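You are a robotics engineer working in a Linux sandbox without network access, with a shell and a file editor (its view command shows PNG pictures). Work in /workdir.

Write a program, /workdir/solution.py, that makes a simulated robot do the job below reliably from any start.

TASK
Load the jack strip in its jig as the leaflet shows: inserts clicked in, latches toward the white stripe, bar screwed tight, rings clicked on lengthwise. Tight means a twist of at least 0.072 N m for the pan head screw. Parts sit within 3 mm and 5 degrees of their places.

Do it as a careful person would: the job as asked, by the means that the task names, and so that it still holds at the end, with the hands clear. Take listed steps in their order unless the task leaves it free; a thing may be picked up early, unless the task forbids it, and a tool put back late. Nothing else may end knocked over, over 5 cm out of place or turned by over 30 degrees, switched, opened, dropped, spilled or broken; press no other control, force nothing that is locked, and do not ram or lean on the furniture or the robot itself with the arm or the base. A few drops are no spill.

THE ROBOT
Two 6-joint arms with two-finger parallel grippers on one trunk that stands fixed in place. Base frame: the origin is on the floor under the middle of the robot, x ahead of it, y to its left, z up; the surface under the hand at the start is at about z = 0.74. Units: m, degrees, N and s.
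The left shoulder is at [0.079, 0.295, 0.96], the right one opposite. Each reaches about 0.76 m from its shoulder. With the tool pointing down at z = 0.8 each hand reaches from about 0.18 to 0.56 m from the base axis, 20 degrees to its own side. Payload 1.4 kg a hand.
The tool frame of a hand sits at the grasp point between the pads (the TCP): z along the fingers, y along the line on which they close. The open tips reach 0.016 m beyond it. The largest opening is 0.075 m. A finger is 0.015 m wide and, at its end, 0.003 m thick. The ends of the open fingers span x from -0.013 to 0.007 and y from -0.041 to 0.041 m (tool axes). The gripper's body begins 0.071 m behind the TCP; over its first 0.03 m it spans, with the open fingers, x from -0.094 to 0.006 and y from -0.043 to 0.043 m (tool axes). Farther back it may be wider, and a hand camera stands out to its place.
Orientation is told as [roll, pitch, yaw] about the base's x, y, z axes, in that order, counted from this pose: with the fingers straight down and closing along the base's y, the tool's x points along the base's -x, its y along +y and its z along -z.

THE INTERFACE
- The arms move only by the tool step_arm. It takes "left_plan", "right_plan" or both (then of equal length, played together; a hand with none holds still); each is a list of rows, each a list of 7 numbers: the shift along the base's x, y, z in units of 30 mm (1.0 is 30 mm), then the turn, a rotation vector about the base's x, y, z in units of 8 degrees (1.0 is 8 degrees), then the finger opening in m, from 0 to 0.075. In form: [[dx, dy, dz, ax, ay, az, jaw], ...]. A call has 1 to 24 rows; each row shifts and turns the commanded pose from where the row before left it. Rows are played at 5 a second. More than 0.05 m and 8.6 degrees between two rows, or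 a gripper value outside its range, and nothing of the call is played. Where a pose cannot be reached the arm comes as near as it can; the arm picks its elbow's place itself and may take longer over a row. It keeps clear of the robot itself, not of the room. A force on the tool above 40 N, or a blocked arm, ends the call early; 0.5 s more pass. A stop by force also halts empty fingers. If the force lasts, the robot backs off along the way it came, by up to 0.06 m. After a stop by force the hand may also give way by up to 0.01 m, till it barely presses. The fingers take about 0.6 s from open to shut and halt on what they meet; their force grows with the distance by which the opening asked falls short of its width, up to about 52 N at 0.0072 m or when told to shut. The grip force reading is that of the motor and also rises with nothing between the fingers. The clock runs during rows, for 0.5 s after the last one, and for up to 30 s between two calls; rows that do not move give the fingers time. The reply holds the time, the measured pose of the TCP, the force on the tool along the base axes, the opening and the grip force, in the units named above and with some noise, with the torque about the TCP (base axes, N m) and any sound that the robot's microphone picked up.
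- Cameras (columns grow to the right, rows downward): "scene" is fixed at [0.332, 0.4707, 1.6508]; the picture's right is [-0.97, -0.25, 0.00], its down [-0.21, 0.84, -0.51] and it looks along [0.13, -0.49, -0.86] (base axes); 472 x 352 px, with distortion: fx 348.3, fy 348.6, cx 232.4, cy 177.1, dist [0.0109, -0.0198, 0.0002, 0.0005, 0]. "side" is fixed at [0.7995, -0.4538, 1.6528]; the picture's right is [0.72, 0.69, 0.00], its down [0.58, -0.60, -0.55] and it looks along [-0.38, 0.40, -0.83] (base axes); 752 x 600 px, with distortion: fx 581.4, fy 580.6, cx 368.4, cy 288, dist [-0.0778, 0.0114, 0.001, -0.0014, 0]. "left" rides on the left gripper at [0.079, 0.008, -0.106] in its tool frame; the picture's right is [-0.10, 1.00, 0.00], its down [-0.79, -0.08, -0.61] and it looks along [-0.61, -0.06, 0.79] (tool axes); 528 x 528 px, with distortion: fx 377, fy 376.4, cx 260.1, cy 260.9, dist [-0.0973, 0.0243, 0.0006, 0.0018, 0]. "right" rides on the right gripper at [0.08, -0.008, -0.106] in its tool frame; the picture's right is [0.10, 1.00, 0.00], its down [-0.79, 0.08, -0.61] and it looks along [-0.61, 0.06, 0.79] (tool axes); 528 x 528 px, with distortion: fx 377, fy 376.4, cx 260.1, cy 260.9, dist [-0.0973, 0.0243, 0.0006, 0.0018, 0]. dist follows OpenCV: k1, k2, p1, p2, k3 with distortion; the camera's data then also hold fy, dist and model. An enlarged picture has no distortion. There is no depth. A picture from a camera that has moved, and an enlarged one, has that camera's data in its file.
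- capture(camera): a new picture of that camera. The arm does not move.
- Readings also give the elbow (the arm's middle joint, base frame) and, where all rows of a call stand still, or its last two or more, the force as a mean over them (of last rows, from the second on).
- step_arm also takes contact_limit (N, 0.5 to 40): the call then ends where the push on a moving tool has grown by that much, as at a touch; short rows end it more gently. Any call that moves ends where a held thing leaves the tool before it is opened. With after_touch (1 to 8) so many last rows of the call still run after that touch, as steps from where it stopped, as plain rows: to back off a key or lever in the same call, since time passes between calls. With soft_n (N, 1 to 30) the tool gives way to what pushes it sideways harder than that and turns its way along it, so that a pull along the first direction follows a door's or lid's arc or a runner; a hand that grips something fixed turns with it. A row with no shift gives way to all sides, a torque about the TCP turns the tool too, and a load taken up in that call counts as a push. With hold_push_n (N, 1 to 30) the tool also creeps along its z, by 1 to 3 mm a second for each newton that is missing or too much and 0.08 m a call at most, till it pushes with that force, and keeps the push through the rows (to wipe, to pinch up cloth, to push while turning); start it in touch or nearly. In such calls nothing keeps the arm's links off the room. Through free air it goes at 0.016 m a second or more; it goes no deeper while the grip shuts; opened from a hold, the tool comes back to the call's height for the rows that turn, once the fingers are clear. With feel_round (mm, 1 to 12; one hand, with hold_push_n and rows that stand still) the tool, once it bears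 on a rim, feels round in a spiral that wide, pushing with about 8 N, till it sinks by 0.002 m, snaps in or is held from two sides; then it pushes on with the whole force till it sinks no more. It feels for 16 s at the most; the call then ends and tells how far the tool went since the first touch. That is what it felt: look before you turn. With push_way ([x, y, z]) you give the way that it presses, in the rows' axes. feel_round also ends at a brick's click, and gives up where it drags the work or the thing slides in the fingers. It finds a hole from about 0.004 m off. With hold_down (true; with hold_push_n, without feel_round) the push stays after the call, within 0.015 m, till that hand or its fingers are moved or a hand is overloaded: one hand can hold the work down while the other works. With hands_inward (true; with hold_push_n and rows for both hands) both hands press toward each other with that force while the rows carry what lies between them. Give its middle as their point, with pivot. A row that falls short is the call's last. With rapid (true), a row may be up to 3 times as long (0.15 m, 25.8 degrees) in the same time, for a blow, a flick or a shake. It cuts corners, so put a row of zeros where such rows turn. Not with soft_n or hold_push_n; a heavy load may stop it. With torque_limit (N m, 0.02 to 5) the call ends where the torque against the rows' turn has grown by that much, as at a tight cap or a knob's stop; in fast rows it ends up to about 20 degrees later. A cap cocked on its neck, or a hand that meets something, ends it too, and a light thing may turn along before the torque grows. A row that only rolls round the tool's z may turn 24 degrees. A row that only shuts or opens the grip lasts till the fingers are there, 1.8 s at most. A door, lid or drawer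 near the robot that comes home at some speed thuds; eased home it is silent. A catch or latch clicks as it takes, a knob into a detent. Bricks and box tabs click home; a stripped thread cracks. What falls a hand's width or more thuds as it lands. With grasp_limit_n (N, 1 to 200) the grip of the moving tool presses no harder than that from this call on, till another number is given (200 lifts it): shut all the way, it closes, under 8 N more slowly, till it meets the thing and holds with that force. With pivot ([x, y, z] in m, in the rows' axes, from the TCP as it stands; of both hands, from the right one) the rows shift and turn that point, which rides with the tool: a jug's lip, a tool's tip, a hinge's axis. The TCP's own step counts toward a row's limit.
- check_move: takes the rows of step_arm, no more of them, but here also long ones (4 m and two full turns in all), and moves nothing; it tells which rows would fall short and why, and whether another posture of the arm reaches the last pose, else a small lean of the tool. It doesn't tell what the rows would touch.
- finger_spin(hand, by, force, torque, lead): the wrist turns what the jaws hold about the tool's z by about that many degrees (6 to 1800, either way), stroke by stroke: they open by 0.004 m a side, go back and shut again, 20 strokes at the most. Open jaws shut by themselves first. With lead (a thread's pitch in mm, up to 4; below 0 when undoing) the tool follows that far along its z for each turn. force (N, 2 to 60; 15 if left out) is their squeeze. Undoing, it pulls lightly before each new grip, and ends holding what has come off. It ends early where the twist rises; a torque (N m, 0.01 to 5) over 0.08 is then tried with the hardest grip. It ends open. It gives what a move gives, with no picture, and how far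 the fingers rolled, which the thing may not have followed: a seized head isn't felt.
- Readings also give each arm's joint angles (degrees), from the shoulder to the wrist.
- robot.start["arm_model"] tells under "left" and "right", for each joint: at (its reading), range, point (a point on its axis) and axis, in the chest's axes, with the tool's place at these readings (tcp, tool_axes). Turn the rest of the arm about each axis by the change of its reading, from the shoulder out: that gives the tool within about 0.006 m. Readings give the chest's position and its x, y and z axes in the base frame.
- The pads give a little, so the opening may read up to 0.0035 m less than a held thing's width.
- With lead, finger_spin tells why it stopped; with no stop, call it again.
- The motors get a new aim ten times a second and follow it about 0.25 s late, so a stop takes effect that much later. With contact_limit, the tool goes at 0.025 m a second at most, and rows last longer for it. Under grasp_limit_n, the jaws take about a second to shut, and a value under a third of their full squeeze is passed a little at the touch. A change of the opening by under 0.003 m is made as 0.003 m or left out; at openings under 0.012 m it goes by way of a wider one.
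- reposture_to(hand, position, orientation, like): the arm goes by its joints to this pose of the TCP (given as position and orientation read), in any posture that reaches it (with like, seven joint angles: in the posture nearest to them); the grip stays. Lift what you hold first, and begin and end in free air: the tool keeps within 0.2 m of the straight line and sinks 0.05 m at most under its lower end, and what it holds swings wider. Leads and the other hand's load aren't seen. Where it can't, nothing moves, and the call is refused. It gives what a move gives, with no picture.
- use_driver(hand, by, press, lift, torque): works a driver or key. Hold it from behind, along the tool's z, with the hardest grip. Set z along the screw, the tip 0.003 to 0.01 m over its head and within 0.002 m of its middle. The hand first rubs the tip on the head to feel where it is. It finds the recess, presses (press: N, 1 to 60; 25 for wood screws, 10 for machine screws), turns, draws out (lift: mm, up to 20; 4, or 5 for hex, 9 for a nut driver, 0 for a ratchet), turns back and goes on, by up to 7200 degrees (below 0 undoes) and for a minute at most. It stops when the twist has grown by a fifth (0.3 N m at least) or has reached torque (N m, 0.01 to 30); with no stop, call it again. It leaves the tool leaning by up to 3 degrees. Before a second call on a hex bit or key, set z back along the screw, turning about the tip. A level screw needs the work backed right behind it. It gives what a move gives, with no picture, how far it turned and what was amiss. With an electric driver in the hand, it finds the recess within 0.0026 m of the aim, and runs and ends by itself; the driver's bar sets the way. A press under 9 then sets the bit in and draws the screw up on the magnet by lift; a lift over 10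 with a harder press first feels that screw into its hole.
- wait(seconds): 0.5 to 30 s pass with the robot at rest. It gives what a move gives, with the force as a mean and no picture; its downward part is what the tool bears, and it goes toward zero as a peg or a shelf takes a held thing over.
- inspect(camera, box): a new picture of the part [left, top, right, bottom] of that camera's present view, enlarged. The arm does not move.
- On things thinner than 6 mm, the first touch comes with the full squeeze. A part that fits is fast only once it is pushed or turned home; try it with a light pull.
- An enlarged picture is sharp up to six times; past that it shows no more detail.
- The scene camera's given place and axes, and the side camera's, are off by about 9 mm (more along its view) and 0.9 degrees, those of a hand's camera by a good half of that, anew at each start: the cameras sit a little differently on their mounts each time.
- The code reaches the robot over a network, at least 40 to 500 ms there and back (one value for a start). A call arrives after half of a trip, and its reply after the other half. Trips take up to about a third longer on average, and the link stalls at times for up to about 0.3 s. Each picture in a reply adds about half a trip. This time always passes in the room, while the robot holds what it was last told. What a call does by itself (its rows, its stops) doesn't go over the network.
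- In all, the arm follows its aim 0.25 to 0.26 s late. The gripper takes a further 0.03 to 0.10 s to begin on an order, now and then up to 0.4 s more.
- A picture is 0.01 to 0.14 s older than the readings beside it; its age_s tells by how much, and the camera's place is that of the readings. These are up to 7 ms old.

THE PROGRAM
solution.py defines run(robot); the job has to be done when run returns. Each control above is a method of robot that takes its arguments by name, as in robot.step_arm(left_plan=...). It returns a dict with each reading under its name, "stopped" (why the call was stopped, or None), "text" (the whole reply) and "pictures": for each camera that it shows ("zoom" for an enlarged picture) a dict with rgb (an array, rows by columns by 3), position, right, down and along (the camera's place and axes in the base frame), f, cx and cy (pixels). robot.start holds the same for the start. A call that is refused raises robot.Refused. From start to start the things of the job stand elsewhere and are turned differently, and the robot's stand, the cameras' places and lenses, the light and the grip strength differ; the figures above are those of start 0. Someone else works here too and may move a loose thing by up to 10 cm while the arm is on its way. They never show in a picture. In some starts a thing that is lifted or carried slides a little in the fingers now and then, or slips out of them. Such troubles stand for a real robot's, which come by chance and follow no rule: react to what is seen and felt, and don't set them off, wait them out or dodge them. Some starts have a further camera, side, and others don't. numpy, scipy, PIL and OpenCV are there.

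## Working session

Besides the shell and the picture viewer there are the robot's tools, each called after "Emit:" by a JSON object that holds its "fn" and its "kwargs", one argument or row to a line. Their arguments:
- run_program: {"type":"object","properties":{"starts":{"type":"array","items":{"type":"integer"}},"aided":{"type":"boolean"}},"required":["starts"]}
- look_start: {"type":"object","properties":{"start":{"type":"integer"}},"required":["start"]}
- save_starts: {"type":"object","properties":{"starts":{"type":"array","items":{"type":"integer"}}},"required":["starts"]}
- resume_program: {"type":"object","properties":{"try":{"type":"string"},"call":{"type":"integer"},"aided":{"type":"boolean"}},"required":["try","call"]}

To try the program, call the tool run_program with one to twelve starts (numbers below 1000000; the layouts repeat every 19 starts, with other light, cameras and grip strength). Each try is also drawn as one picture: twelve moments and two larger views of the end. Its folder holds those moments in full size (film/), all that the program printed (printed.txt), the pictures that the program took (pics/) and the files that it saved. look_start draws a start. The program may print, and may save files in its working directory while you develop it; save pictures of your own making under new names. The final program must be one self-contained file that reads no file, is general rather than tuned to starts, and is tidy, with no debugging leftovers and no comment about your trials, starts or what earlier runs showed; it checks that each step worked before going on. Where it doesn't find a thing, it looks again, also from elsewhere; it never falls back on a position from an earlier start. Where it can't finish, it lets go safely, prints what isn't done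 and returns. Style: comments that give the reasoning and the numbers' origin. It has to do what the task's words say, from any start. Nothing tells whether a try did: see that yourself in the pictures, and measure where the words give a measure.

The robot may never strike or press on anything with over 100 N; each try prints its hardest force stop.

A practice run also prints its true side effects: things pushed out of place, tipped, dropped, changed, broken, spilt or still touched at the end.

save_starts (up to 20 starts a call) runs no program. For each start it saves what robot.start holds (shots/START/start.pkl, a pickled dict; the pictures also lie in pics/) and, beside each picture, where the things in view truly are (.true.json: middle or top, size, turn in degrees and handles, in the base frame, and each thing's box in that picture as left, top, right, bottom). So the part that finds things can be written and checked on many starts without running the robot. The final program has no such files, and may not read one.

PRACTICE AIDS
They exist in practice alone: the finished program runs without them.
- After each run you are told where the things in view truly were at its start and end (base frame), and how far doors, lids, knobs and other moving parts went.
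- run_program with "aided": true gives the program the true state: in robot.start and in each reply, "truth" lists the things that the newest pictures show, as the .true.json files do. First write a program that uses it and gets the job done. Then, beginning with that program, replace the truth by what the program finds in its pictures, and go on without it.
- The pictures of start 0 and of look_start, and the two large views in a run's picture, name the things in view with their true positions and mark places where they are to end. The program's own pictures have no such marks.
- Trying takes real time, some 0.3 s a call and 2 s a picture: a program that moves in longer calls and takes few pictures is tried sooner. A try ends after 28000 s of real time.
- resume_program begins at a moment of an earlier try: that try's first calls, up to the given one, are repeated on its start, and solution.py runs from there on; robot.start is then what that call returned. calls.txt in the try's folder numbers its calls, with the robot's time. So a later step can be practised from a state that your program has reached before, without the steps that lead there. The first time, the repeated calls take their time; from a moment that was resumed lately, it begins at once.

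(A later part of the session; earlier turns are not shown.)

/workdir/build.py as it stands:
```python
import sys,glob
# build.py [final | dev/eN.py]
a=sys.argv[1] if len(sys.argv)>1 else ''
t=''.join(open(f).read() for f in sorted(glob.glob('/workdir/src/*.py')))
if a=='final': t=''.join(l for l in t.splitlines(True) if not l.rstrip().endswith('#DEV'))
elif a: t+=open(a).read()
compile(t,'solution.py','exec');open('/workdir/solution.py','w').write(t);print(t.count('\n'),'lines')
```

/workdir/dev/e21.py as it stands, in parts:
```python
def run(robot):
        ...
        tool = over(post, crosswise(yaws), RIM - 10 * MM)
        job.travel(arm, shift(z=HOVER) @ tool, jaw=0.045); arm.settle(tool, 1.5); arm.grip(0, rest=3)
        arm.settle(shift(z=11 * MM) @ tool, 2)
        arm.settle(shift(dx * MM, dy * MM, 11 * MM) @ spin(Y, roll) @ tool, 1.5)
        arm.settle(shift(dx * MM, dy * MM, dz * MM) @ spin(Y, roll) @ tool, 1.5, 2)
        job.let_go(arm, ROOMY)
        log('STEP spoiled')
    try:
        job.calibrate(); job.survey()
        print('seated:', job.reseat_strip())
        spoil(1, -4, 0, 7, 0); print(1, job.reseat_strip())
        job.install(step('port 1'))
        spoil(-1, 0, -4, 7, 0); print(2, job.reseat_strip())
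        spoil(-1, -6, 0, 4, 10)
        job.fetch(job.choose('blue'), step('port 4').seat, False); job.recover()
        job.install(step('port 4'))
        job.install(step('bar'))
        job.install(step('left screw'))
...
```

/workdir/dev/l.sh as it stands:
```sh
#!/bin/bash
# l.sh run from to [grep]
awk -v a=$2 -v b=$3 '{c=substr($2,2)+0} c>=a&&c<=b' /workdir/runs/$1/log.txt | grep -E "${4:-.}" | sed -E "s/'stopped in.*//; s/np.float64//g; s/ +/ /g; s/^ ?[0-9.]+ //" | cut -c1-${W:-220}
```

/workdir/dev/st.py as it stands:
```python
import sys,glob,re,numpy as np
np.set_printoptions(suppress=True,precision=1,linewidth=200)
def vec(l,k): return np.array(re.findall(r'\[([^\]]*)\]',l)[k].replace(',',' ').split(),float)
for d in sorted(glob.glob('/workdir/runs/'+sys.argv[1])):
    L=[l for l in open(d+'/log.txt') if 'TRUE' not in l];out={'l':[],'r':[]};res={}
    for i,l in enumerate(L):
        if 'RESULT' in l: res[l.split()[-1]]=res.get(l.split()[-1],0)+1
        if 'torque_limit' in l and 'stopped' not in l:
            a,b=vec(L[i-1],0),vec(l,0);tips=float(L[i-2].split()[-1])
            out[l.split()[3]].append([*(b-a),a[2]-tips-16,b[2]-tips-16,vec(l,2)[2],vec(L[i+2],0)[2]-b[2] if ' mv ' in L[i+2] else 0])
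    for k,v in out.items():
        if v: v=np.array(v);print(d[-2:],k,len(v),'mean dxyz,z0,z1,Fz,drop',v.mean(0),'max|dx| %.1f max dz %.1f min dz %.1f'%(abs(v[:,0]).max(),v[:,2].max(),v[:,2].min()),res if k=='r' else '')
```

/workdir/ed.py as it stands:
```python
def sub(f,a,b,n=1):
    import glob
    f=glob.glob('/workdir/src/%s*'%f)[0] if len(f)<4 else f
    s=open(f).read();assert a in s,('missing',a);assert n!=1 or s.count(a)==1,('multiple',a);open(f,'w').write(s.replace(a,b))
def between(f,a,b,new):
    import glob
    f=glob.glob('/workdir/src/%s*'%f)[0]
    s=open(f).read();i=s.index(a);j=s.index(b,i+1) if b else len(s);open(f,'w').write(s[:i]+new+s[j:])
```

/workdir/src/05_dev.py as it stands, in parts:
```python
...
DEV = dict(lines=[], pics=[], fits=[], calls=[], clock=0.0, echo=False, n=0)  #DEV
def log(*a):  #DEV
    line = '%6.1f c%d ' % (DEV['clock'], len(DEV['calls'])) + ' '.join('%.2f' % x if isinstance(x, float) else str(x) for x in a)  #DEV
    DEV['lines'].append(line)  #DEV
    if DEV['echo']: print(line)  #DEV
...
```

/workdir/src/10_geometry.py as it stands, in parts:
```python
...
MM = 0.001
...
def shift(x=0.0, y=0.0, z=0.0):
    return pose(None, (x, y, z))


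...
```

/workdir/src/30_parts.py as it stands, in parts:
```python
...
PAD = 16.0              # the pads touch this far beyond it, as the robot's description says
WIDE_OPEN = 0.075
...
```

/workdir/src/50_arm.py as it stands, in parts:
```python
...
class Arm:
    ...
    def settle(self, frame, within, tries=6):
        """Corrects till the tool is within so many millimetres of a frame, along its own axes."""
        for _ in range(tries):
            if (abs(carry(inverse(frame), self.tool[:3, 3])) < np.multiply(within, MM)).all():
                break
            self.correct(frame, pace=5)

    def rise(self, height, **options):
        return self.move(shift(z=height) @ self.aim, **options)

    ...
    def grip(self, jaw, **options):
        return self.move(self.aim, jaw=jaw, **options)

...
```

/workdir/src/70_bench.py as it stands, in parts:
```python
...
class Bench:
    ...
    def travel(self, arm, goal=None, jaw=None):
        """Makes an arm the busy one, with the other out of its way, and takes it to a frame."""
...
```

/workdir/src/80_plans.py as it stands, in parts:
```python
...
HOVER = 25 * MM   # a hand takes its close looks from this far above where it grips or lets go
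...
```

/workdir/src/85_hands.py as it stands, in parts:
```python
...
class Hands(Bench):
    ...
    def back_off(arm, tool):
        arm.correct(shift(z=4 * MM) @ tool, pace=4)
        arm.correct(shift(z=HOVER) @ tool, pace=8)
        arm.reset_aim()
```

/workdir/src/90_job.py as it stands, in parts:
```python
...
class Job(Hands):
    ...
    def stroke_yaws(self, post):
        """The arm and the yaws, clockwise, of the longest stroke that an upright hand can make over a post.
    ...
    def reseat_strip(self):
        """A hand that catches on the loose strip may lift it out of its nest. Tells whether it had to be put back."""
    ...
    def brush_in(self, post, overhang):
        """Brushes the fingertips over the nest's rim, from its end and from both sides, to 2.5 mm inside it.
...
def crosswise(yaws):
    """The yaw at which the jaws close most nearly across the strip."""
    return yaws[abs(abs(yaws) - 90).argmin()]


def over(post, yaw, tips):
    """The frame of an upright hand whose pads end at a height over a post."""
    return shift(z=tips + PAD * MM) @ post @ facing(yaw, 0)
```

Emit:
{"fn": "run_program", "kwargs": {
  "starts": [58,56,48,50],
  "aided": true
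}}

```text
start 58: the program ran to its end; ended at 516 s after 205 calls; force stops 0; side effects: none; picture: runs/023_start58/film.png
truly, at the start (base frame, m): cable support bar middle [0.518, 0.201, 0.746], turned 3.0 degrees; blue data jack middle [0.475, 0.277, 0.755], turned -111.0 degrees; yellow phone jack middle [0.374, -0.161, 0.755], turned -98.0 degrees; white coax coupler middle [0.403, 0.245, 0.757], turned -115.0 degrees; blue data jack middle [0.411, -0.19, 0.755], turned 4.0 degrees; green fiber coupler middle [0.415, -0.238, 0.756], turned -100.0 degrees; red alarm jack middle [0.516, 0.27, 0.755], turned 59.0 degrees; blue data jack middle [0.517, 0.343, 0.755], turned -114.0 degrees; white coax coupler middle [0.419, -0.14, 0.757], turned -69.0 degrees; yellow phone jack middle [0.511, -0.232, 0.755], turned 4.0 degrees; green fiber coupler middle [0.627, -0.174, 0.756], turned -97.0 degrees; pan head screw middle [0.6, 0.36, 0.757], turned -90.0 degrees; orange cable ring middle [0.6, -0.245, 0.762], turned 0.0 degrees; orange cable ring middle [0.6, -0.295, 0.762], turned 0.0 degrees; cross screwdriver middle [0.527, -0.436, 0.755], turned 23.0 degrees
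truly, at the end (base frame, m): cable support bar middle [0.518, 0.201, 0.746], turned 3.0 degrees; blue data jack middle [0.475, 0.277, 0.755], turned -111.0 degrees; yellow phone jack middle [0.374, -0.161, 0.755], turned -98.0 degrees; white coax coupler middle [0.403, 0.245, 0.757], turned -115.0 degrees; blue data jack middle [0.411, -0.19, 0.755], turned 4.0 degrees; green fiber coupler middle [0.415, -0.238, 0.756], turned -100.0 degrees; red alarm jack middle [0.516, 0.27, 0.755], turned 59.0 degrees; blue data jack middle [0.517, 0.343, 0.755], turned -114.0 degrees; white coax coupler middle [0.419, -0.14, 0.757], turned -69.0 degrees; yellow phone jack middle [0.511, -0.232, 0.755], turned 4.0 degrees; green fiber coupler middle [0.627, -0.174, 0.756], turned -97.0 degrees; pan head screw middle [0.6, 0.36, 0.757], turned -90.0 degrees; orange cable ring middle [0.6, -0.245, 0.762], turned 0.0 degrees; orange cable ring middle [0.6, -0.295, 0.762], turned 0.0 degrees; cross screwdriver middle [0.527, -0.436, 0.755], turned 23.0 degrees
seated: False
Traceback (most recent call last):
  File "solution.py", line 2197, in run
    spoil(1, -4, 0, 7, 0); print(1, job.reseat_strip())
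                                    ~~~~~~~~~~~~~~~~^^
  File "solution.py", line 2131, in reseat_strip
    raise Trouble("the strip will not go back into its jig")
<run_path>.Trouble: the strip will not go back into its jig

start 56: the program ran to its end; ended at 467 s after 193 calls; force stops 0; side effects: none; picture: runs/023_start56/film.png
truly, at the start (base frame, m): cable support bar middle [0.489, 0.23, 0.746], turned -6.0 degrees; blue data jack middle [0.429, 0.294, 0.755], turned -100.0 degrees; yellow phone jack middle [0.534, -0.227, 0.755], turned -104.0 degrees; white coax coupler middle [0.541, 0.352, 0.757], turned -83.0 degrees; blue data jack middle [0.354, -0.261, 0.755], turned 11.0 degrees; green fiber coupler middle [0.398, -0.317, 0.756], turned -112.0 degrees; red alarm jack middle [0.482, 0.279, 0.755], turned 94.0 degrees; blue data jack middle [0.548, 0.28, 0.755], turned -111.0 degrees; white coax coupler middle [0.583, -0.132, 0.757], turned -105.0 degrees; yellow phone jack middle [0.49, -0.316, 0.755], turned -12.0 degrees; green fiber coupler middle [0.549, -0.302, 0.756], turned -91.0 degrees; pan head screw middle [0.6, 0.36, 0.757], turned -90.0 degrees; orange cable ring middle [0.6, -0.245, 0.762], turned 0.0 degrees; pan head screw middle [0.6, 0.31, 0.757], turned -90.0 degrees; orange cable ring middle [0.6, -0.295, 0.762], turned 0.0 degrees; cross screwdriver middle [0.603, -0.429, 0.755], turned -3.0 degrees
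truly, at the end (base frame, m): cable support bar middle [0.489, 0.23, 0.746], turned -6.0 degrees; blue data jack middle [0.429, 0.294, 0.755], turned -100.0 degrees; yellow phone jack middle [0.534, -0.227, 0.755], turned -104.0 degrees; white coax coupler middle [0.541, 0.352, 0.757], turned -83.0 degrees; blue data jack middle [0.354, -0.261, 0.755], turned 11.0 degrees; green fiber coupler middle [0.398, -0.317, 0.756], turned -112.0 degrees; red alarm jack middle [0.482, 0.279, 0.755], turned 94.0 degrees; blue data jack middle [0.548, 0.28, 0.755], turned -111.0 degrees; white coax coupler middle [0.583, -0.132, 0.757], turned -105.0 degrees; yellow phone jack middle [0.49, -0.316, 0.755], turned -12.0 degrees; green fiber coupler middle [0.549, -0.302, 0.756], turned -91.0 degrees; pan head screw middle [0.6, 0.36, 0.757], turned -90.0 degrees; orange cable ring middle [0.6, -0.245, 0.762], turned 0.0 degrees; pan head screw middle [0.6, 0.31, 0.757], turned -90.0 degrees; orange cable ring middle [0.6, -0.295, 0.762], turned 0.0 degrees; cross screwdriver middle [0.603, -0.429, 0.755], turned -3.0 degrees
seated: False
Traceback (most recent call last):
  File "solution.py", line 2197, in run
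    spoil(1, -4, 0, 7, 0); print(1, job.reseat_strip())
                                    ~~~~~~~~~~~~~~~~^^
  File "solution.py", line 2131, in reseat_strip
    raise Trouble("the strip will not go back into its jig")
<run_path>.Trouble: the strip will not go back into its jig

start 48: the program ran to its end; ended at 795 s after 327 calls; force stops 0; side effects: none; picture: runs/023_start48/film.png
truly, at the start (base frame, m): cable support bar middle [0.564, 0.213, 0.746], turned 2.0 degrees; blue data jack middle [0.481, 0.255, 0.755], turned -120.0 degrees; yellow phone jack middle [0.373, -0.193, 0.755], turned -69.0 degrees; white coax coupler middle [0.425, 0.336, 0.757], turned -53.0 degrees; blue data jack middle [0.478, -0.209, 0.755], turned 37.0 degrees; green fiber coupler middle [0.347, -0.276, 0.756], turned -101.0 degrees; red alarm jack middle [0.547, 0.302, 0.755], turned 85.0 degrees; blue data jack middle [0.49, 0.299, 0.755], turned -143.0 degrees; white coax coupler middle [0.42, -0.147, 0.757], turned -73.0 degrees; yellow phone jack middle [0.54, -0.346, 0.755], turned 9.0 degrees; green fiber coupler middle [0.412, -0.313, 0.756], turned -58.0 degrees; pan head screw middle [0.6, 0.36, 0.757], turned -90.0 degrees; orange cable ring middle [0.6, -0.245, 0.762], turned 0.0 degrees; orange cable ring middle [0.6, -0.295, 0.762], turned 0.0 degrees
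truly, at the end (base frame, m): cable support bar middle [0.564, 0.213, 0.746], turned 2.0 degrees; blue data jack middle [0.481, 0.255, 0.755], turned -120.0 degrees; yellow phone jack middle [0.373, -0.193, 0.755], turned -69.0 degrees; white coax coupler middle [0.425, 0.336, 0.757], turned -53.0 degrees; blue data jack middle [0.478, -0.209, 0.755], turned 37.0 degrees; green fiber coupler middle [0.347, -0.276, 0.756], turned -101.0 degrees; red alarm jack middle [0.547, 0.302, 0.755], turned 85.0 degrees; blue data jack middle [0.505, 0.085, 0.777], turned -91.0 degrees; white coax coupler middle [0.42, -0.147, 0.757], turned -73.0 degrees; yellow phone jack middle [0.54, -0.346, 0.755], turned 9.0 degrees; green fiber coupler middle [0.412, -0.313, 0.756], turned -58.0 degrees; pan head screw middle [0.6, 0.36, 0.757], turned -90.0 degrees; orange cable ring middle [0.6, -0.245, 0.762], turned 0.0 degrees; orange cable ring middle [0.6, -0.295, 0.762], turned 0.0 degrees
seated: False
1 True
Traceback (most recent call last):
  File "solution.py", line 2199, in run
    spoil(-1, 0, -4, 7, 0); print(2, job.reseat_strip())
                                     ~~~~~~~~~~~~~~~~^^
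  File "solution.py", line 2131, in reseat_strip
    raise Trouble("the strip will not go back into its jig")
<run_path>.Trouble: the strip will not go back into its jig

start 50: the program ran to its end; ended at 486 s after 199 calls; force stops 0; side effects: none; picture: runs/023_start50/film.png
truly, at the start (base frame, m): cable support bar middle [0.544, 0.203, 0.746], turned 1.0 degrees; blue data jack middle [0.484, 0.265, 0.755], turned -71.0 degrees; yellow phone jack middle [0.401, -0.169, 0.755], turned -45.0 degrees; white coax coupler middle [0.538, 0.377, 0.757], turned -73.0 degrees; blue data jack middle [0.521, -0.244, 0.755], turned 24.0 degrees; green fiber coupler middle [0.428, -0.336, 0.756], turned -68.0 degrees; red alarm jack middle [0.426, 0.272, 0.755], turned 70.0 degrees; blue data jack middle [0.427, 0.335, 0.755], turned -153.0 degrees; white coax coupler middle [0.436, -0.265, 0.757], turned -98.0 degrees; yellow phone jack middle [0.557, -0.31, 0.755], turned -21.0 degrees; green fiber coupler middle [0.423, -0.222, 0.756], turned -93.0 degrees; pan head screw middle [0.6, 0.36, 0.757], turned -90.0 degrees; orange cable ring middle [0.6, -0.245, 0.762], turned 0.0 degrees; orange cable ring middle [0.6, -0.295, 0.762], turned 0.0 degrees; cross screwdriver middle [0.436, -0.444, 0.755], turned 2.0 degrees
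truly, at the end (base frame, m): cable support bar middle [0.544, 0.203, 0.746], turned 1.0 degrees; blue data jack middle [0.484, 0.265, 0.755], turned -71.0 degrees; yellow phone jack middle [0.401, -0.169, 0.755], turned -45.0 degrees; white coax coupler middle [0.538, 0.377, 0.757], turned -73.0 degrees; blue data jack middle [0.521, -0.244, 0.755], turned 24.0 degrees; green fiber coupler middle [0.428, -0.336, 0.756], turned -68.0 degrees; red alarm jack middle [0.426, 0.272, 0.755], turned 70.0 degrees; blue data jack middle [0.427, 0.335, 0.755], turned -153.0 degrees; white coax coupler middle [0.436, -0.265, 0.757], turned -98.0 degrees; yellow phone jack middle [0.557, -0.31, 0.755], turned -21.0 degrees; green fiber coupler middle [0.423, -0.222, 0.756], turned -93.0 degrees; pan head screw middle [0.6, 0.36, 0.757], turned -90.0 degrees; orange cable ring middle [0.6, -0.245, 0.762], turned 0.0 degrees; orange cable ring middle [0.6, -0.295, 0.762], turned 0.0 degrees; cross screwdriver middle [0.436, -0.444, 0.755], turned 2.0 degrees
seated: False
Traceback (most recent call last):
  File "solution.py", line 2197, in run
    spoil(1, -4, 0, 7, 0); print(1, job.reseat_strip())
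                                    ~~~~~~~~~~~~~~~~^^
  File "solution.py", line 2131, in reseat_strip
    raise Trouble("the strip will not go back into its jig")
<run_path>.Trouble: the strip will not go back into its jig
```

```bash
cd /workdir/dev && cat > pe.sh <<'E'
for d in /workdir/runs/$1*; do echo == $d; awk '/TRUE jack strip/{t=$0} /fit perch/{sub(/.*strip/,"",t); print $2,$5, substr($0,index($0,"] ")+2), "| true", t}' $d/log.txt | sed -E 's/ +/ /g'; done
E
bash pe.sh 023; W=150 ./l.sh 023_start56 103 126 "mv|STEP|RESEAT|perch|jack strip" | sed 's/lag \[[^]]*\]//' | head -50
```

```text
== /workdir/runs/023_start48
c83 p44 0.56 [-0.03 0.31 -0.12 0. 0.05 0.04] | true [0.505, 0.0, 0.784] -90.00 0
c102 p46 0.48 [-0.35 3.77 3.48 1.68 1. 0.31] | true [0.504, 0.004, 0.788] -90.00 2
c119 p48 0.50 [-3.8 3.27 3.27 1.76 0.28 2.12] | true [0.5, 0.004, 0.789] -88.00 2
c138 p50 0.47 [-0.72 0.11 3.55 1.69 1.19 0.77] | true [0.504, 0.0, 0.788] -89.00 2
c154 p52 0.48 [0.01 0.57 3.63 1.75 0.03 0.3 ] | true [0.505, 0.0, 0.788] -90.00 2
c170 p54 0.54 [ 0.25 0.04 -0.13 0.02 0.05 0.12] | true [0.505, 0.0, 0.788] -90.00 2
c246 p84 0.50 [ 0.08 -3. 3.54 -1.71 1.09 -0.23] | true [0.505, -0.003, 0.788] -90.00 2
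c261 p86 0.54 [-3.6 -2.87 3.38 -1.76 0.28 -2.14] | true [0.5, -0.003, 0.788] -92.00 2
c277 p88 0.54 [-3.64 -1.17 3.45 -1.79 0.31 -2.12] | true [0.5, -0.002, 0.788] -92.00 2
c292 p90 0.54 [-3.58 -1.12 3.46 -1.79 0.32 -2.11] | true [0.501, -0.002, 0.789] -92.00 2
c307 p91 0.53 [ 0.45 -1.87 3.48 -1.76 0.19 -0.27] | true [0.505, -0.002, 0.788] -90.00 2
== /workdir/runs/023_start50
c85 p46 0.54 [-0.01 0.35 -0.17 0.03 -0.03 0.05] | true [0.505, 0.0, 0.784] -90.00 0
c106 p48 0.45 [-0.84 3.29 3.46 1.69 0.96 0.48] | true [0.504, 0.003, 0.788] -89.00 2
c122 p50 0.47 [-0.6 1.41 3.53 1.71 0.91 0.49] | true [0.504, 0.001, 0.788] -90.00 2
c143 p52 0.47 [-0.42 0.97 3.63 1.71 0.83 0.42] | true [0.504, 0.001, 0.788] -90.00 2
c165 p54 0.46 [-0.6 0.87 3.61 1.71 0.91 0.54] | true [0.504, 0.001, 0.788] -90.00 2
c181 p56 0.47 [ 0.44 1.17 3.55 1.74 -0.06 0.01] | true [0.505, 0.001, 0.788] -90.00 2
== /workdir/runs/023_start56
c84 p46 0.59 [ 0.03 0.22 -0.13 0.02 0.06 0.04] | true [0.505, 0.0, 0.784] -90.00 0
c102 p48 0.50 [-0.35 1.79 3.48 1.73 1.13 0.57] | true [0.504, 0.002, 0.788] -89.00 2
c118 p50 0.51 [-0.34 1.76 3.51 1.72 1.13 0.58] | true [0.504, 0.002, 0.788] -89.00 2
c137 p51 0.50 [0.34 2.24 3.39 1.78 0.17 0.19] | true [0.505, 0.002, 0.788] -90.00 2
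c153 p52 0.50 [0.35 2.26 3.39 1.78 0.17 0.21] | true [0.505, 0.002, 0.788] -90.00 2
c175 p53 0.51 [0.38 2.28 3.36 1.79 0.16 0.23] | true [0.505, 0.002, 0.788] -90.00 2
== /workdir/runs/023_start58
c91 p52 0.58 [-0.01 0.31 -0.1 0. 0. 0.05] | true [0.505, 0.0, 0.784] -90.00 0
c112 p54 0.48 [0.07 2.78 3.53 1.7 1.02 0.5 ] | true [0.505, 0.003, 0.788] -89.00 2
c131 p56 0.49 [-0.58 2.6 3.48 1.7 1.18 0.81] | true [0.504, 0.003, 0.788] -89.00 2
c149 p58 0.49 [-0.69 2.51 3.46 1.71 1.17 0.88] | true [0.503, 0.003, 0.788] -89.00 2
c169 p60 0.48 [-0.38 2.48 3.47 1.71 1.07 0.63] | true [0.503, 0.002, 0.788] -89.00 2
c185 p62 0.49 [-0.34 2.68 3.48 1.71 1.07 0.69] | true [0.503, 0.002, 0.788] -89.00 2
c103 mv l 41 [-31.8 131.9 99.8]  F [ 4.7 -2.2 -0.6] T [0.01, 0.02, -0.04] jaw 0.00 46.00 
c104 mv l 41 [ -0.9 140.1 44.7]  F [ 0.5 -0.1 2.2] T [-0.02, 0.06, -0.06] jaw 0.00 45.70 
c105 mv l 6 [ 0.1 142.6 19.2]  F [ 1.3 -1.1 1.5] T [0.0, 0.08, 0.02] jaw 0.00 46.50 
c106 mv l 1 [ -0.5 142.2 18.4]  F [ 0.1 -1.2 1.5] T [-0.02, 0.07, -0.01] jaw 0.00 46.50 
c107 mv l 11 [ 0.7 135.7 17.7]  F [ 5.5 -2.7 1.2] T [0.04, 0.01, 0.04] jaw 0.00 45.50 
c108 mv l 4 [ 0.3 137.2 17.1]  F [-0.6 0.2 0.1] T [-0.08, 0.0, 0.0] jaw 75.00 0.00 
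c109 mv l 5 [ 0.2 113.6 18.2]  F [-5.2 2. 1.1] T [-0.05, 0.0, -0.03] jaw 75.00 0.00 
c110 mv l 3 [ 0.7 113.7 18.7]  F [-6.2 1.9 0.3] T [-0.05, -0.03, -0.01] jaw 51.90 0.00 
c111 mv l 33 [ 3.1 112.1 18.9]  F [ 7. -0.9 2.3] T [0.13, 0.07, -0.02] jaw 51.90 0.10 
c112 mv l 33 [ 1. 113.8 17.8]  F [-5.6 1.9 1. ] T [-0.03, -0.04, 0.07] jaw 51.90 0.10 
c113 mv l 1 [ 0.5 112.8 19.8]  F [ 0.7 -0.5 -1. ] T [-0.04, 0.02, 0.0] jaw 51.90 0.10 
c114 mv l 3 [ -0.8 112.9 40. ]  F [ 3.9 -1.3 -2.5] T [-0.05, -0.03, 0.03] jaw 51.90 0.00 
c115 mv l 0 [ -0.8 112.7 39.4]  F [ 1.4 -0.7 -1.4] T [0.0, -0.03, -0.02] jaw 51.90 0.00 reset 
c116 mv l 38 [-106.4 145.2 148.9]  F [ 6.3 -2. 0.3] T [0.04, 0.03, 0.07] jaw 51.90 0.00 
c117 mv l 38 [-124.1 163.1 159.3]  F [ 2.9 -1.1 0.6] T [0.02, 0.01, 0.06] jaw 51.90 0.10 
c118 fit perch p50 plate [-0. 1.5 2.8 1.8 1.3 0.6] 0.51 [-0.34 1.76 3.51 1.72 1.13 0.58]
c118 RESEAT 0.11 [-1.44 1.71 6.88 1.72 1.13 0.58]
c119 mv l 41 [-31.1 132.3 100.6]  F [-6.8 1.5 -0.1] T [-0.05, 0.0, -0.05] jaw 0.00 42.80 
c120 mv l 41 [ -0.6 141. 44.2]  F [-0.2 -0.7 0.9] T [-0.07, 0.03, -0.03] jaw 0.00 43.30 
c121 mv l 6 [ 0. 141.8 19.1]  F [-0.5 0.2 2. ] T [-0.04, -0.01, 0.0] jaw 0.00 43.00 
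c122 mv l 1 [ -0.3 142.1 16.9]  F [ 2.8 -0.7 -0.6] T [-0.02, 0.01, -0.05] jaw 0.00 42.80 
c123 mv l 1 [ 0.4 141.6 17.7]  F [-4.6 1.1 1. ] T [0.0, -0.04, -0.01] jaw 0.00 43.40 
c124 mv l 11 [ 1.3 137. 17.4]  F [ 5.3 -2.3 -0.9] T [-0.02, -0.01, 0.04] jaw 0.00 43.40 
c125 mv l 4 [ 2.5 137.2 18.6]  F [-5.3 1.4 1.3] T [-0.01, -0.02, 0.02] jaw 74.40 0.10 
c126 mv l 5 [ -0.4 113.7 18.9]  F [-6. 2.4 1.5] T [0.01, -0.04, -0.04] jaw 74.40 0.00 
```

```bash
cd /workdir && cat > /tmp/p4.py <<'E'
import sys; sys.path.insert(0,'/workdir')
from ed import *
between('90','    def brush_in(self','def crosswise','''    def brush_in(self, post, overhang):
        """Brushes the fingertips over the nest's rim, from its end and from both sides, to 4 mm inside it.
        They meet the strip's end only while that lies high, and it drops in as it passes the nest."""
        arm, yaws = self.stroke_yaws(post)
        tool, outward = over(post, crosswise(yaws), 1.5 * MM), np.sign(post[1, 3]) * MM
        # The fingers' fronts, 7 mm from the tool's axis, meet the strip's end when that axis is 22 mm from the post.
        far = 34 + overhang / MM
        astride = (52 + 16 * abs(tool[1, 1])) / abs(tool[0, 1]) * MM   # 4 mm off each side, also at a slant
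        self.travel(arm, shift(0, far * outward, HOVER) @ tool, jaw=0)
        for jaw, places in ((0, [(0, far), (0, 18), (0, 32)]), (WIDE_OPEN, [(0, 0)]), (astride, [(8, 0), (-8, 0), (0, 0)])):
            arm.grip(jaw, rest=3)
            for across, along in places:
                arm.settle(shift(across * MM, along * outward) @ tool, (1, 1, 0.7), 3)
        self.back_off(arm, tool)


''')
E
python3 /tmp/p4.py; python3 - <<'E'
s=open('/workdir/dev/e21.py').read()
s=s.replace("    try:\n        job.calibrate","    def fix(n):\n        try: print(n, job.reseat_strip())\n        except Trouble as t: print(n, t); raise\n    try:\n        job.calibrate")
open('/workdir/dev/e21.py','w').write(s)
E
python3 build.py dev/e21.py
```

```text
2210 lines
```

Emit:
{"fn": "run_program", "kwargs": {
  "starts": [58,56,48],
  "aided": true
}}

```text
start 58: the program ran to its end; ended at 552 s after 256 calls; force stops 0; side effects: none; picture: runs/024_start58/film.png
truly, at the start (base frame, m): cable support bar middle [0.518, 0.201, 0.746], turned 3.0 degrees; blue data jack middle [0.475, 0.277, 0.755], turned -111.0 degrees; yellow phone jack middle [0.374, -0.161, 0.755], turned -98.0 degrees; white coax coupler middle [0.403, 0.245, 0.757], turned -115.0 degrees; blue data jack middle [0.411, -0.19, 0.755], turned 4.0 degrees; green fiber coupler middle [0.415, -0.238, 0.756], turned -100.0 degrees; red alarm jack middle [0.516, 0.27, 0.755], turned 59.0 degrees; blue data jack middle [0.517, 0.343, 0.755], turned -114.0 degrees; white coax coupler middle [0.419, -0.14, 0.757], turned -69.0 degrees; yellow phone jack middle [0.511, -0.232, 0.755], turned 4.0 degrees; green fiber coupler middle [0.627, -0.174, 0.756], turned -97.0 degrees; pan head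 screw middle [0.6, 0.36, 0.757], turned -90.0 degrees; orange cable ring middle [0.6, -0.245, 0.762], turned 0.0 degrees; orange cable ring middle [0.6, -0.295, 0.762], turned 0.0 degrees; cross screwdriver middle [0.527, -0.436, 0.755], turned 23.0 degrees
truly, at the end (base frame, m): cable support bar middle [0.518, 0.201, 0.746], turned 3.0 degrees; blue data jack middle [0.475, 0.277, 0.755], turned -111.0 degrees; yellow phone jack middle [0.374, -0.161, 0.755], turned -98.0 degrees; white coax coupler middle [0.403, 0.245, 0.757], turned -115.0 degrees; blue data jack middle [0.411, -0.19, 0.755], turned 4.0 degrees; green fiber coupler middle [0.415, -0.238, 0.756], turned -100.0 degrees; red alarm jack middle [0.516, 0.27, 0.755], turned 59.0 degrees; blue data jack middle [0.517, 0.343, 0.755], turned -114.0 degrees; white coax coupler middle [0.419, -0.14, 0.757], turned -69.0 degrees; yellow phone jack middle [0.511, -0.232, 0.755], turned 4.0 degrees; green fiber coupler middle [0.627, -0.174, 0.756], turned -97.0 degrees; pan head screw middle [0.6, 0.36, 0.757], turned -90.0 degrees; orange cable ring middle [0.6, -0.245, 0.762], turned 0.0 degrees; orange cable ring middle [0.6, -0.295, 0.762], turned 0.0 degrees; cross screwdriver middle [0.527, -0.436, 0.755], turned 23.0 degrees
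seated: False
Traceback (most recent call last):
  File "solution.py", line 2198, in run
    spoil(1, -4, 0, 7, 0); print(1, job.reseat_strip())
                                    ~~~~~~~~~~~~~~~~^^
  File "solution.py", line 2131, in reseat_strip
    raise Trouble("the strip will not go back into its jig")
<run_path>.Trouble: the strip will not go back into its jig

start 56: the program ran to its end; ended at 506 s after 255 calls; force stops 0; side effects: none; picture: runs/024_start56/film.png
truly, at the start (base frame, m): cable support bar middle [0.489, 0.23, 0.746], turned -6.0 degrees; blue data jack middle [0.429, 0.294, 0.755], turned -100.0 degrees; yellow phone jack middle [0.534, -0.227, 0.755], turned -104.0 degrees; white coax coupler middle [0.541, 0.352, 0.757], turned -83.0 degrees; blue data jack middle [0.354, -0.261, 0.755], turned 11.0 degrees; green fiber coupler middle [0.398, -0.317, 0.756], turned -112.0 degrees; red alarm jack middle [0.482, 0.279, 0.755], turned 94.0 degrees; blue data jack middle [0.548, 0.28, 0.755], turned -111.0 degrees; white coax coupler middle [0.583, -0.132, 0.757], turned -105.0 degrees; yellow phone jack middle [0.49, -0.316, 0.755], turned -12.0 degrees; green fiber coupler middle [0.549, -0.302, 0.756], turned -91.0 degrees; pan head screw middle [0.6, 0.36, 0.757], turned -90.0 degrees; orange cable ring middle [0.6, -0.245, 0.762], turned 0.0 degrees; pan head screw middle [0.6, 0.31, 0.757], turned -90.0 degrees; orange cable ring middle [0.6, -0.295, 0.762], turned 0.0 degrees; cross screwdriver middle [0.603, -0.429, 0.755], turned -3.0 degrees
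truly, at the end (base frame, m): cable support bar middle [0.489, 0.23, 0.746], turned -6.0 degrees; blue data jack middle [0.429, 0.294, 0.755], turned -100.0 degrees; yellow phone jack middle [0.534, -0.227, 0.755], turned -104.0 degrees; white coax coupler middle [0.541, 0.352, 0.757], turned -83.0 degrees; blue data jack middle [0.354, -0.261, 0.755], turned 11.0 degrees; green fiber coupler middle [0.398, -0.317, 0.756], turned -112.0 degrees; red alarm jack middle [0.482, 0.279, 0.755], turned 94.0 degrees; blue data jack middle [0.548, 0.28, 0.755], turned -111.0 degrees; white coax coupler middle [0.583, -0.132, 0.757], turned -105.0 degrees; yellow phone jack middle [0.49, -0.316, 0.755], turned -12.0 degrees; green fiber coupler middle [0.549, -0.302, 0.756], turned -91.0 degrees; pan head screw middle [0.6, 0.36, 0.757], turned -90.0 degrees; orange cable ring middle [0.6, -0.245, 0.762], turned 0.0 degrees; pan head screw middle [0.6, 0.31, 0.757], turned -90.0 degrees; orange cable ring middle [0.6, -0.295, 0.762], turned 0.0 degrees; cross screwdriver middle [0.603, -0.429, 0.755], turned -3.0 degrees
seated: False
Traceback (most recent call last):
  File "solution.py", line 2198, in run
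    spoil(1, -4, 0, 7, 0); print(1, job.reseat_strip())
                                    ~~~~~~~~~~~~~~~~^^
  File "solution.py", line 2131, in reseat_strip
    raise Trouble("the strip will not go back into its jig")
<run_path>.Trouble: the strip will not go back into its jig

start 48: the program ran to its end; ended at 2617 s after 1303 calls; force stops 0; side effects: none; picture: runs/024_start48/film.png
truly, at the start (base frame, m): cable support bar middle [0.564, 0.213, 0.746], turned 2.0 degrees; blue data jack middle [0.481, 0.255, 0.755], turned -120.0 degrees; yellow phone jack middle [0.373, -0.193, 0.755], turned -69.0 degrees; white coax coupler middle [0.425, 0.336, 0.757], turned -53.0 degrees; blue data jack middle [0.478, -0.209, 0.755], turned 37.0 degrees; green fiber coupler middle [0.347, -0.276, 0.756], turned -101.0 degrees; red alarm jack middle [0.547, 0.302, 0.755], turned 85.0 degrees; blue data jack middle [0.49, 0.299, 0.755], turned -143.0 degrees; white coax coupler middle [0.42, -0.147, 0.757], turned -73.0 degrees; yellow phone jack middle [0.54, -0.346, 0.755], turned 9.0 degrees; green fiber coupler middle [0.412, -0.313, 0.756], turned -58.0 degrees; pan head screw middle [0.6, 0.36, 0.757], turned -90.0 degrees; orange cable ring middle [0.6, -0.245, 0.762], turned 0.0 degrees; orange cable ring middle [0.6, -0.295, 0.762], turned 0.0 degrees
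truly, at the end (base frame, m): cable support bar middle [0.505, 0.0, 0.81], turned -90.0 degrees; blue data jack middle [0.505, 0.03, 0.777], turned -90.0 degrees; yellow phone jack middle [0.373, -0.193, 0.755], turned -69.0 degrees; white coax coupler middle [0.425, 0.336, 0.757], turned -53.0 degrees; blue data jack middle [0.478, -0.209, 0.755], turned 37.0 degrees; green fiber coupler middle [0.347, -0.276, 0.756], turned -101.0 degrees; red alarm jack middle [0.504, 0.386, 0.755], turned 79.0 degrees; blue data jack middle [0.505, 0.088, 0.776], turned -90.0 degrees; white coax coupler middle [0.42, -0.147, 0.757], turned -73.0 degrees; yellow phone jack middle [0.54, -0.346, 0.755], turned 9.0 degrees; green fiber coupler middle [0.412, -0.313, 0.756], turned -58.0 degrees; pan head screw middle [0.505, 0.112, 0.804], turned -115.0 degrees; orange cable ring middle [0.6, -0.245, 0.762], turned 0.0 degrees; pan head screw middle [0.505, -0.112, 0.804], turned -113.0 degrees; orange cable ring middle [0.6, -0.295, 0.762], turned 0.0 degrees
seated: False
1 True
2 True
the blue insert in port 4: it is no longer where it was seen
3 True
```

```bash
cd /workdir/dev && bash pe.sh 024 | cut -d'|' -f1; a=$(grep -n "RESEAT" ../runs/024_start56/log.txt | sed -n 2p | awk '{print $3}' | tr -d c); W=150 ./l.sh 024_start56 $a $((a+32)) "mv|STEP|RESEAT|perch|jack strip" | sed 's/T \[[^]]*\]//' | head -50; python3 st.py '024*48'
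```

```text
== /workdir/runs/024_start48
c83 p44 0.56 [-0.04 0.32 -0.13 0.01 0. 0.03] 
c105 p46 0.47 [-0.1 1.28 3.64 1.7 0.89 0.3 ] 
c135 p48 0.54 [ 0.4 0.39 -0.15 0.02 0.05 0.1 ] 
c205 p76 0.49 [ 0.43 -3.17 3.5 -1.72 1.03 0.02] 
c237 p78 0.64 [-0.11 -0.45 -0.09 0.01 0.19 -0.11] 
c274 p82 0.43 [-4.36 -1.02 3.55 -0.01 11.61 -0.17] 
c337 p84 0.49 [ 0.06 0.46 3.69 -0.05 11.23 0.92] 
c394 p86 0.66 [ 0.54 0.2 -0.02 0.03 0.21 -0.08] 
c448 p117 0.54 [ 0.52 0.38 -0.17 0.02 0.16 0.03] 
c894 p225 0.48 [ 0.06 -0.28 -0.08 0.01 0.08 -0.14] 
c912 p226 0.44 [0.59 6.93 3.51 1.71 0.85 0.11] 
c940 p228 0.50 [ 0.22 0.4 -0.14 0.03 -0.13 0.23] 
c1297 p286 0.59 [ 0.34 0.3 -0.05 0.03 0. -0.01] 
== /workdir/runs/024_start56
c84 p46 0.58 [ 0. 0.27 -0.12 0.02 0.01 0.06] 
c105 p48 0.49 [-0.1 2.27 3.54 1.72 1.04 0.33] 
c135 p49 0.50 [0.24 2.49 3.35 1.77 0.09 0.16] 
c167 p50 0.50 [0.27 2.91 3.35 1.77 0.1 0.18] 
c194 p51 0.50 [0.32 3.31 3.31 1.78 0.1 0.18] 
c224 p53 0.51 [0.13 1.37 3.55 1.74 0.09 0.2 ] 
== /workdir/runs/024_start58
c87 p48 0.58 [-0.01 0.29 -0.09 0. 0.03 0.05] 
c109 p50 0.49 [-0.39 3.12 3.49 1.7 1.08 0.48] 
c139 p52 0.47 [-0.59 -0.23 3.54 1.7 1.04 0.61] 
c168 p54 0.47 [-0.59 -0.3 3.53 1.71 1.06 0.68] 
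c198 p56 0.48 [ 0.08 0.67 3.65 1.75 -0.01 0.3 ] 
c227 p57 0.47 [ 0.26 0.68 3.57 1.8 -0.01 0.3 ] 
c135 fit perch p49 plate [-1.7 1.7 0.9 2.1 0.3 0.1] 0.50 [0.24 2.49 3.35 1.77 0.09 0.16]
c135 RESEAT 0.11 [-0.06 2.43 6.82 1.77 0.09 0.16]
c136 mv l 41 [-32.6 137.5 100.2] lag [-32.2 -12.9 58.7 -3.4 -5.3 -26.4] F [-7.3 1.7 -0.7]  jaw 0.00 42.70 
c137 mv l 41 [ -0.7 147.6 43.8] lag [-0.7 -0.9 1.3 -0.3 0.1 -0.1] F [-4.2 1.4 0.8]  jaw 0.00 43.20 
c138 mv l 4 [ -0.7 147.6 43.8] lag [-0.7 -0.9 1.3 -0.3 0.1 -0.1] F [-4.1 0.6 1.8]  jaw 0.00 43.00 
c139 mv l 6 [ 0.6 148.3 19.4] lag [ 0.3 -0.5 2.2 -0.4 0.1 -0. ] F [0.2 0.3 0.6]  jaw 0.00 43.00 
c140 mv l 1 [ -1.1 148.1 17.2] lag [-1.1 -0.9 1. -0.4 0.3 -0. ] F [ 3.7 -0.2 0.1]  jaw 0.00 43.20 
c141 mv l 1 [ -0.3 147.9 17.1] lag [-0.9 -1.2 0.8 -0.3 0.2 -0.1] F [-0.1 0.7 -0.2]  jaw 0.00 43.40 
c142 mv l 4 [ 0.9 130.8 18.9] lag [ 0.2 -1.4 2.3 -0.3 -0.3 -0.4] F [-6.7 2. 1.9]  jaw 0.00 43.20 
c143 mv l 1 [ 0.6 130.9 18.3] lag [ 0.3 -0.9 2.4 -0.3 -0.3 -0.3] F [-0.6 0.8 1.4]  jaw 0.00 43.20 
c144 mv l 1 [ 0.5 130.9 18.2] lag [ 0.5 -0.4 2.7 -0.3 -0.4 -0.4] F [-1.1 0.7 1. ]  jaw 0.00 42.50 
c145 TRUE jack strip [0.505, 0.003, 0.788] -90.00 2
c145 mv l 3 [ 0.2 140.5 17.1] lag [ 0.5 -2.8 2. -0.9 -0.2 0.2] F [-2.1 0.6 0.1]  jaw 0.00 43.20 
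c146 mv l 1 [ -0.1 144.3 16.1] lag [ 0.3 -1.6 0.8 -0.3 -0.2 0.3] F [ 3.5 -1.1 0. ]  jaw 0.00 42.90 
c147 mv l 1 [ -0.1 144.3 16.1] lag [ 0.2 -1.4 0.1 -0.2 -0.1 0.5] F [ 3.2 -0.7 0.3]  jaw 0.00 42.90 
c148 mv l 4 [ -0.4 145.5 16.9] lag [-0.1 -0.2 0.9 -0.1 -0. 0.2] F [ 0.9 -1.1 0.5]  jaw 74.40 0.10 
c149 mv l 7 [ 0.1 113.5 17.8] lag [ 0.2 0.3 1.5 -0.1 -0.3 -0.1] F [-6.6 2.2 1.4]  jaw 74.40 0.00 
c150 mv l 1 [ 0.2 113.4 17.9] lag [ 0.4 1. 1.7 -0.1 -0.4 -0.3] F [-5. 2.8 0.9]  jaw 74.40 0.00 
c151 mv l 1 [ 0.4 112.9 16.8] lag [ 0.6 1.2 0.9 0.1 -0.3 -0.2] F [-6.4 2.1 1.5]  jaw 74.40 0.00 
c152 mv l 4 [ 0.6 112.6 16.7] lag [ 0.9 0.9 0.8 0.1 -0.1 -0.3] F [-6.6 2. 0.6]  jaw 51.60 0.00 
c153 mv l 3 [ 4.4 113.2 17.1] lag [-1.7 1.7 0.8 0.1 0.3 -0. ] F [-5.2 0.8 1.6]  jaw 51.60 0.10 
c154 mv l 1 [ 5.1 112.3 17.3] lag [-3.6 1.4 0.8 0. 0.8 -0.2] F [-8.1 3. 1.2]  jaw 51.60 0.90 
c155 mv l 1 [ 8.4 110.8 17.9] lag [-2.2 0.1 1.3 0.1 0.7 -0.2] F [-6.1 2. 1. ]  jaw 51.60 0.00 
c156 mv l 8 [ -3.1 111.2 16.2] lag [ 1.7 -0.1 -0.2 -0.4 -0.1 -0.1] F [ 8.6 -2.2 -3. ]  jaw 51.60 0.00 
c157 mv l 1 [ -5.5 111. 16.7] lag [ 3.2 -0.6 -0.4 -0.4 -0.5 0.1] F [10.3 -1.3 -1.9]  jaw 51.60 0.40 
c158 mv l 1 [ -7.1 111.8 17.5] lag [ 3. -0.3 0. -0.4 -0.6 0.2] F [-1.5 1.8 -0.3]  jaw 51.60 0.20 
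c159 mv l 4 [ -3.9 111.7 18.8] lag [ 0.2 -0.5 1.3 -0.3 -0.3 0.4] F [-3.9 1. 1.1]  jaw 51.60 0.10 
c160 mv l 2 [ -0.7 111.4 18.8] lag [ 0.5 -1. 2. -0.1 0. 0.3] F [-6.7 2.3 0.6]  jaw 51.60 0.10 
c161 mv l 1 [ -1.4 112.5 16.9] lag [-0.6 -0.2 0.8 -0.1 0.3 0.2] F [-5.8 1.7 0.4]  jaw 51.60 0.10 
c162 mv l 1 [ -1.9 113. 18.4] lag [-1.8 0.6 -1.3 -0. 0.4 0.1] F [-1.8 0.3 -0.9]  jaw 51.60 0.10 
c163 mv l 3 [ 0.1 111.8 40.8] lag [-0.8 -0.1 -2. -0.1 0.3 -0. ] F [-2.3 -0.2 -1.9]  jaw 51.60 0.10 
c164 mv l 0 [ 0. 111.7 40.3] lag [-0.1 -0.1 -0.5 0. 0. 0. ] F [-0.1 -0.3 -0.4]  jaw 51.60 0.10 reset 
c165 mv l 38 [-107.5 143.9 149.4] lag [ 17.9 -19.5 -8.8 -2.5 15.5 35.7] F [ 5.9 -1.6 0.8]  jaw 51.60 0.10 
c166 mv l 38 [-124.9 163.7 158.5] lag [-1.4 0.9 -0.8 0.2 0.3 0.5] F [ 4.3 -1.2 0.4]  jaw 51.60 0.10 
c167 fit perch p50 plate [-2. 1.8 0.7 2.1 0.3 0.1] 0.50 [0.27 2.91 3.35 1.77 0.1 0.18]
c167 RESEAT 0.11 [-0.07 2.86 6.81 1.77 0.1 0.18]
48 l 30 mean dxyz,z0,z1,Fz,drop [ 1.1 -0.6  0.   0.5  0.5  0.3  0.1] max|dx| 3.0 max dz 1.1 min dz -1.4 
48 r 27 mean dxyz,z0,z1,Fz,drop [-0.8 -0.3 -0.9  0.5 -0.4  0.2  0.1] max|dx| 1.8 max dz -0.2 min dz -1.7 {'turned': 57, 'resisted': 10}
```

```bash
cd /workdir && cat > /tmp/p5.py <<'E'
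import sys; sys.path.insert(0,'/workdir')
from ed import *
between('90','        arm, yaws = self.stroke_yaws(post)\n        tool, outward','def crosswise','''        arm, yaws = self.stroke_yaws(post)
        tool, outward = over(post, crosswise(yaws), 0), np.sign(post[1, 3]) * MM
        # The fingers' fronts, 7 mm from the tool's axis, meet the strip's end when that axis is 22 mm from the post.
        far = min(30 + overhang / MM, 38)
        astride = (52 + 16 * abs(tool[1, 1])) / abs(tool[0, 1]) * MM   # 4 mm off each side, also at a slant
        self.travel(arm, shift(0, far * outward, HOVER) @ tool, jaw=0)
        arm.rise(-HOVER - 7 * MM, pace=4)   # a touch tells the rim's height better than the calibration
        log('rim at', arm.tool[2, 3] * 1e3 - PAD)  #DEV
        tool[2, 3] = arm.tool[2, 3] + 1.5 * MM
        for jaw, places in ((0, [(0, far), (0, 18), (0, 32)]), (WIDE_OPEN, [(0, 4)]), (astride, [(8, 4), (-8, 4), (0, 4)])):
            arm.grip(jaw, rest=3)
            for across, along in places:
                arm.settle(shift(across * MM, along * outward) @ tool, (1, 1, 0.7), 3)
        self.back_off(arm, tool)


''')
E
python3 /tmp/p5.py; python3 build.py dev/e21.py
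```

```text
2213 lines
```

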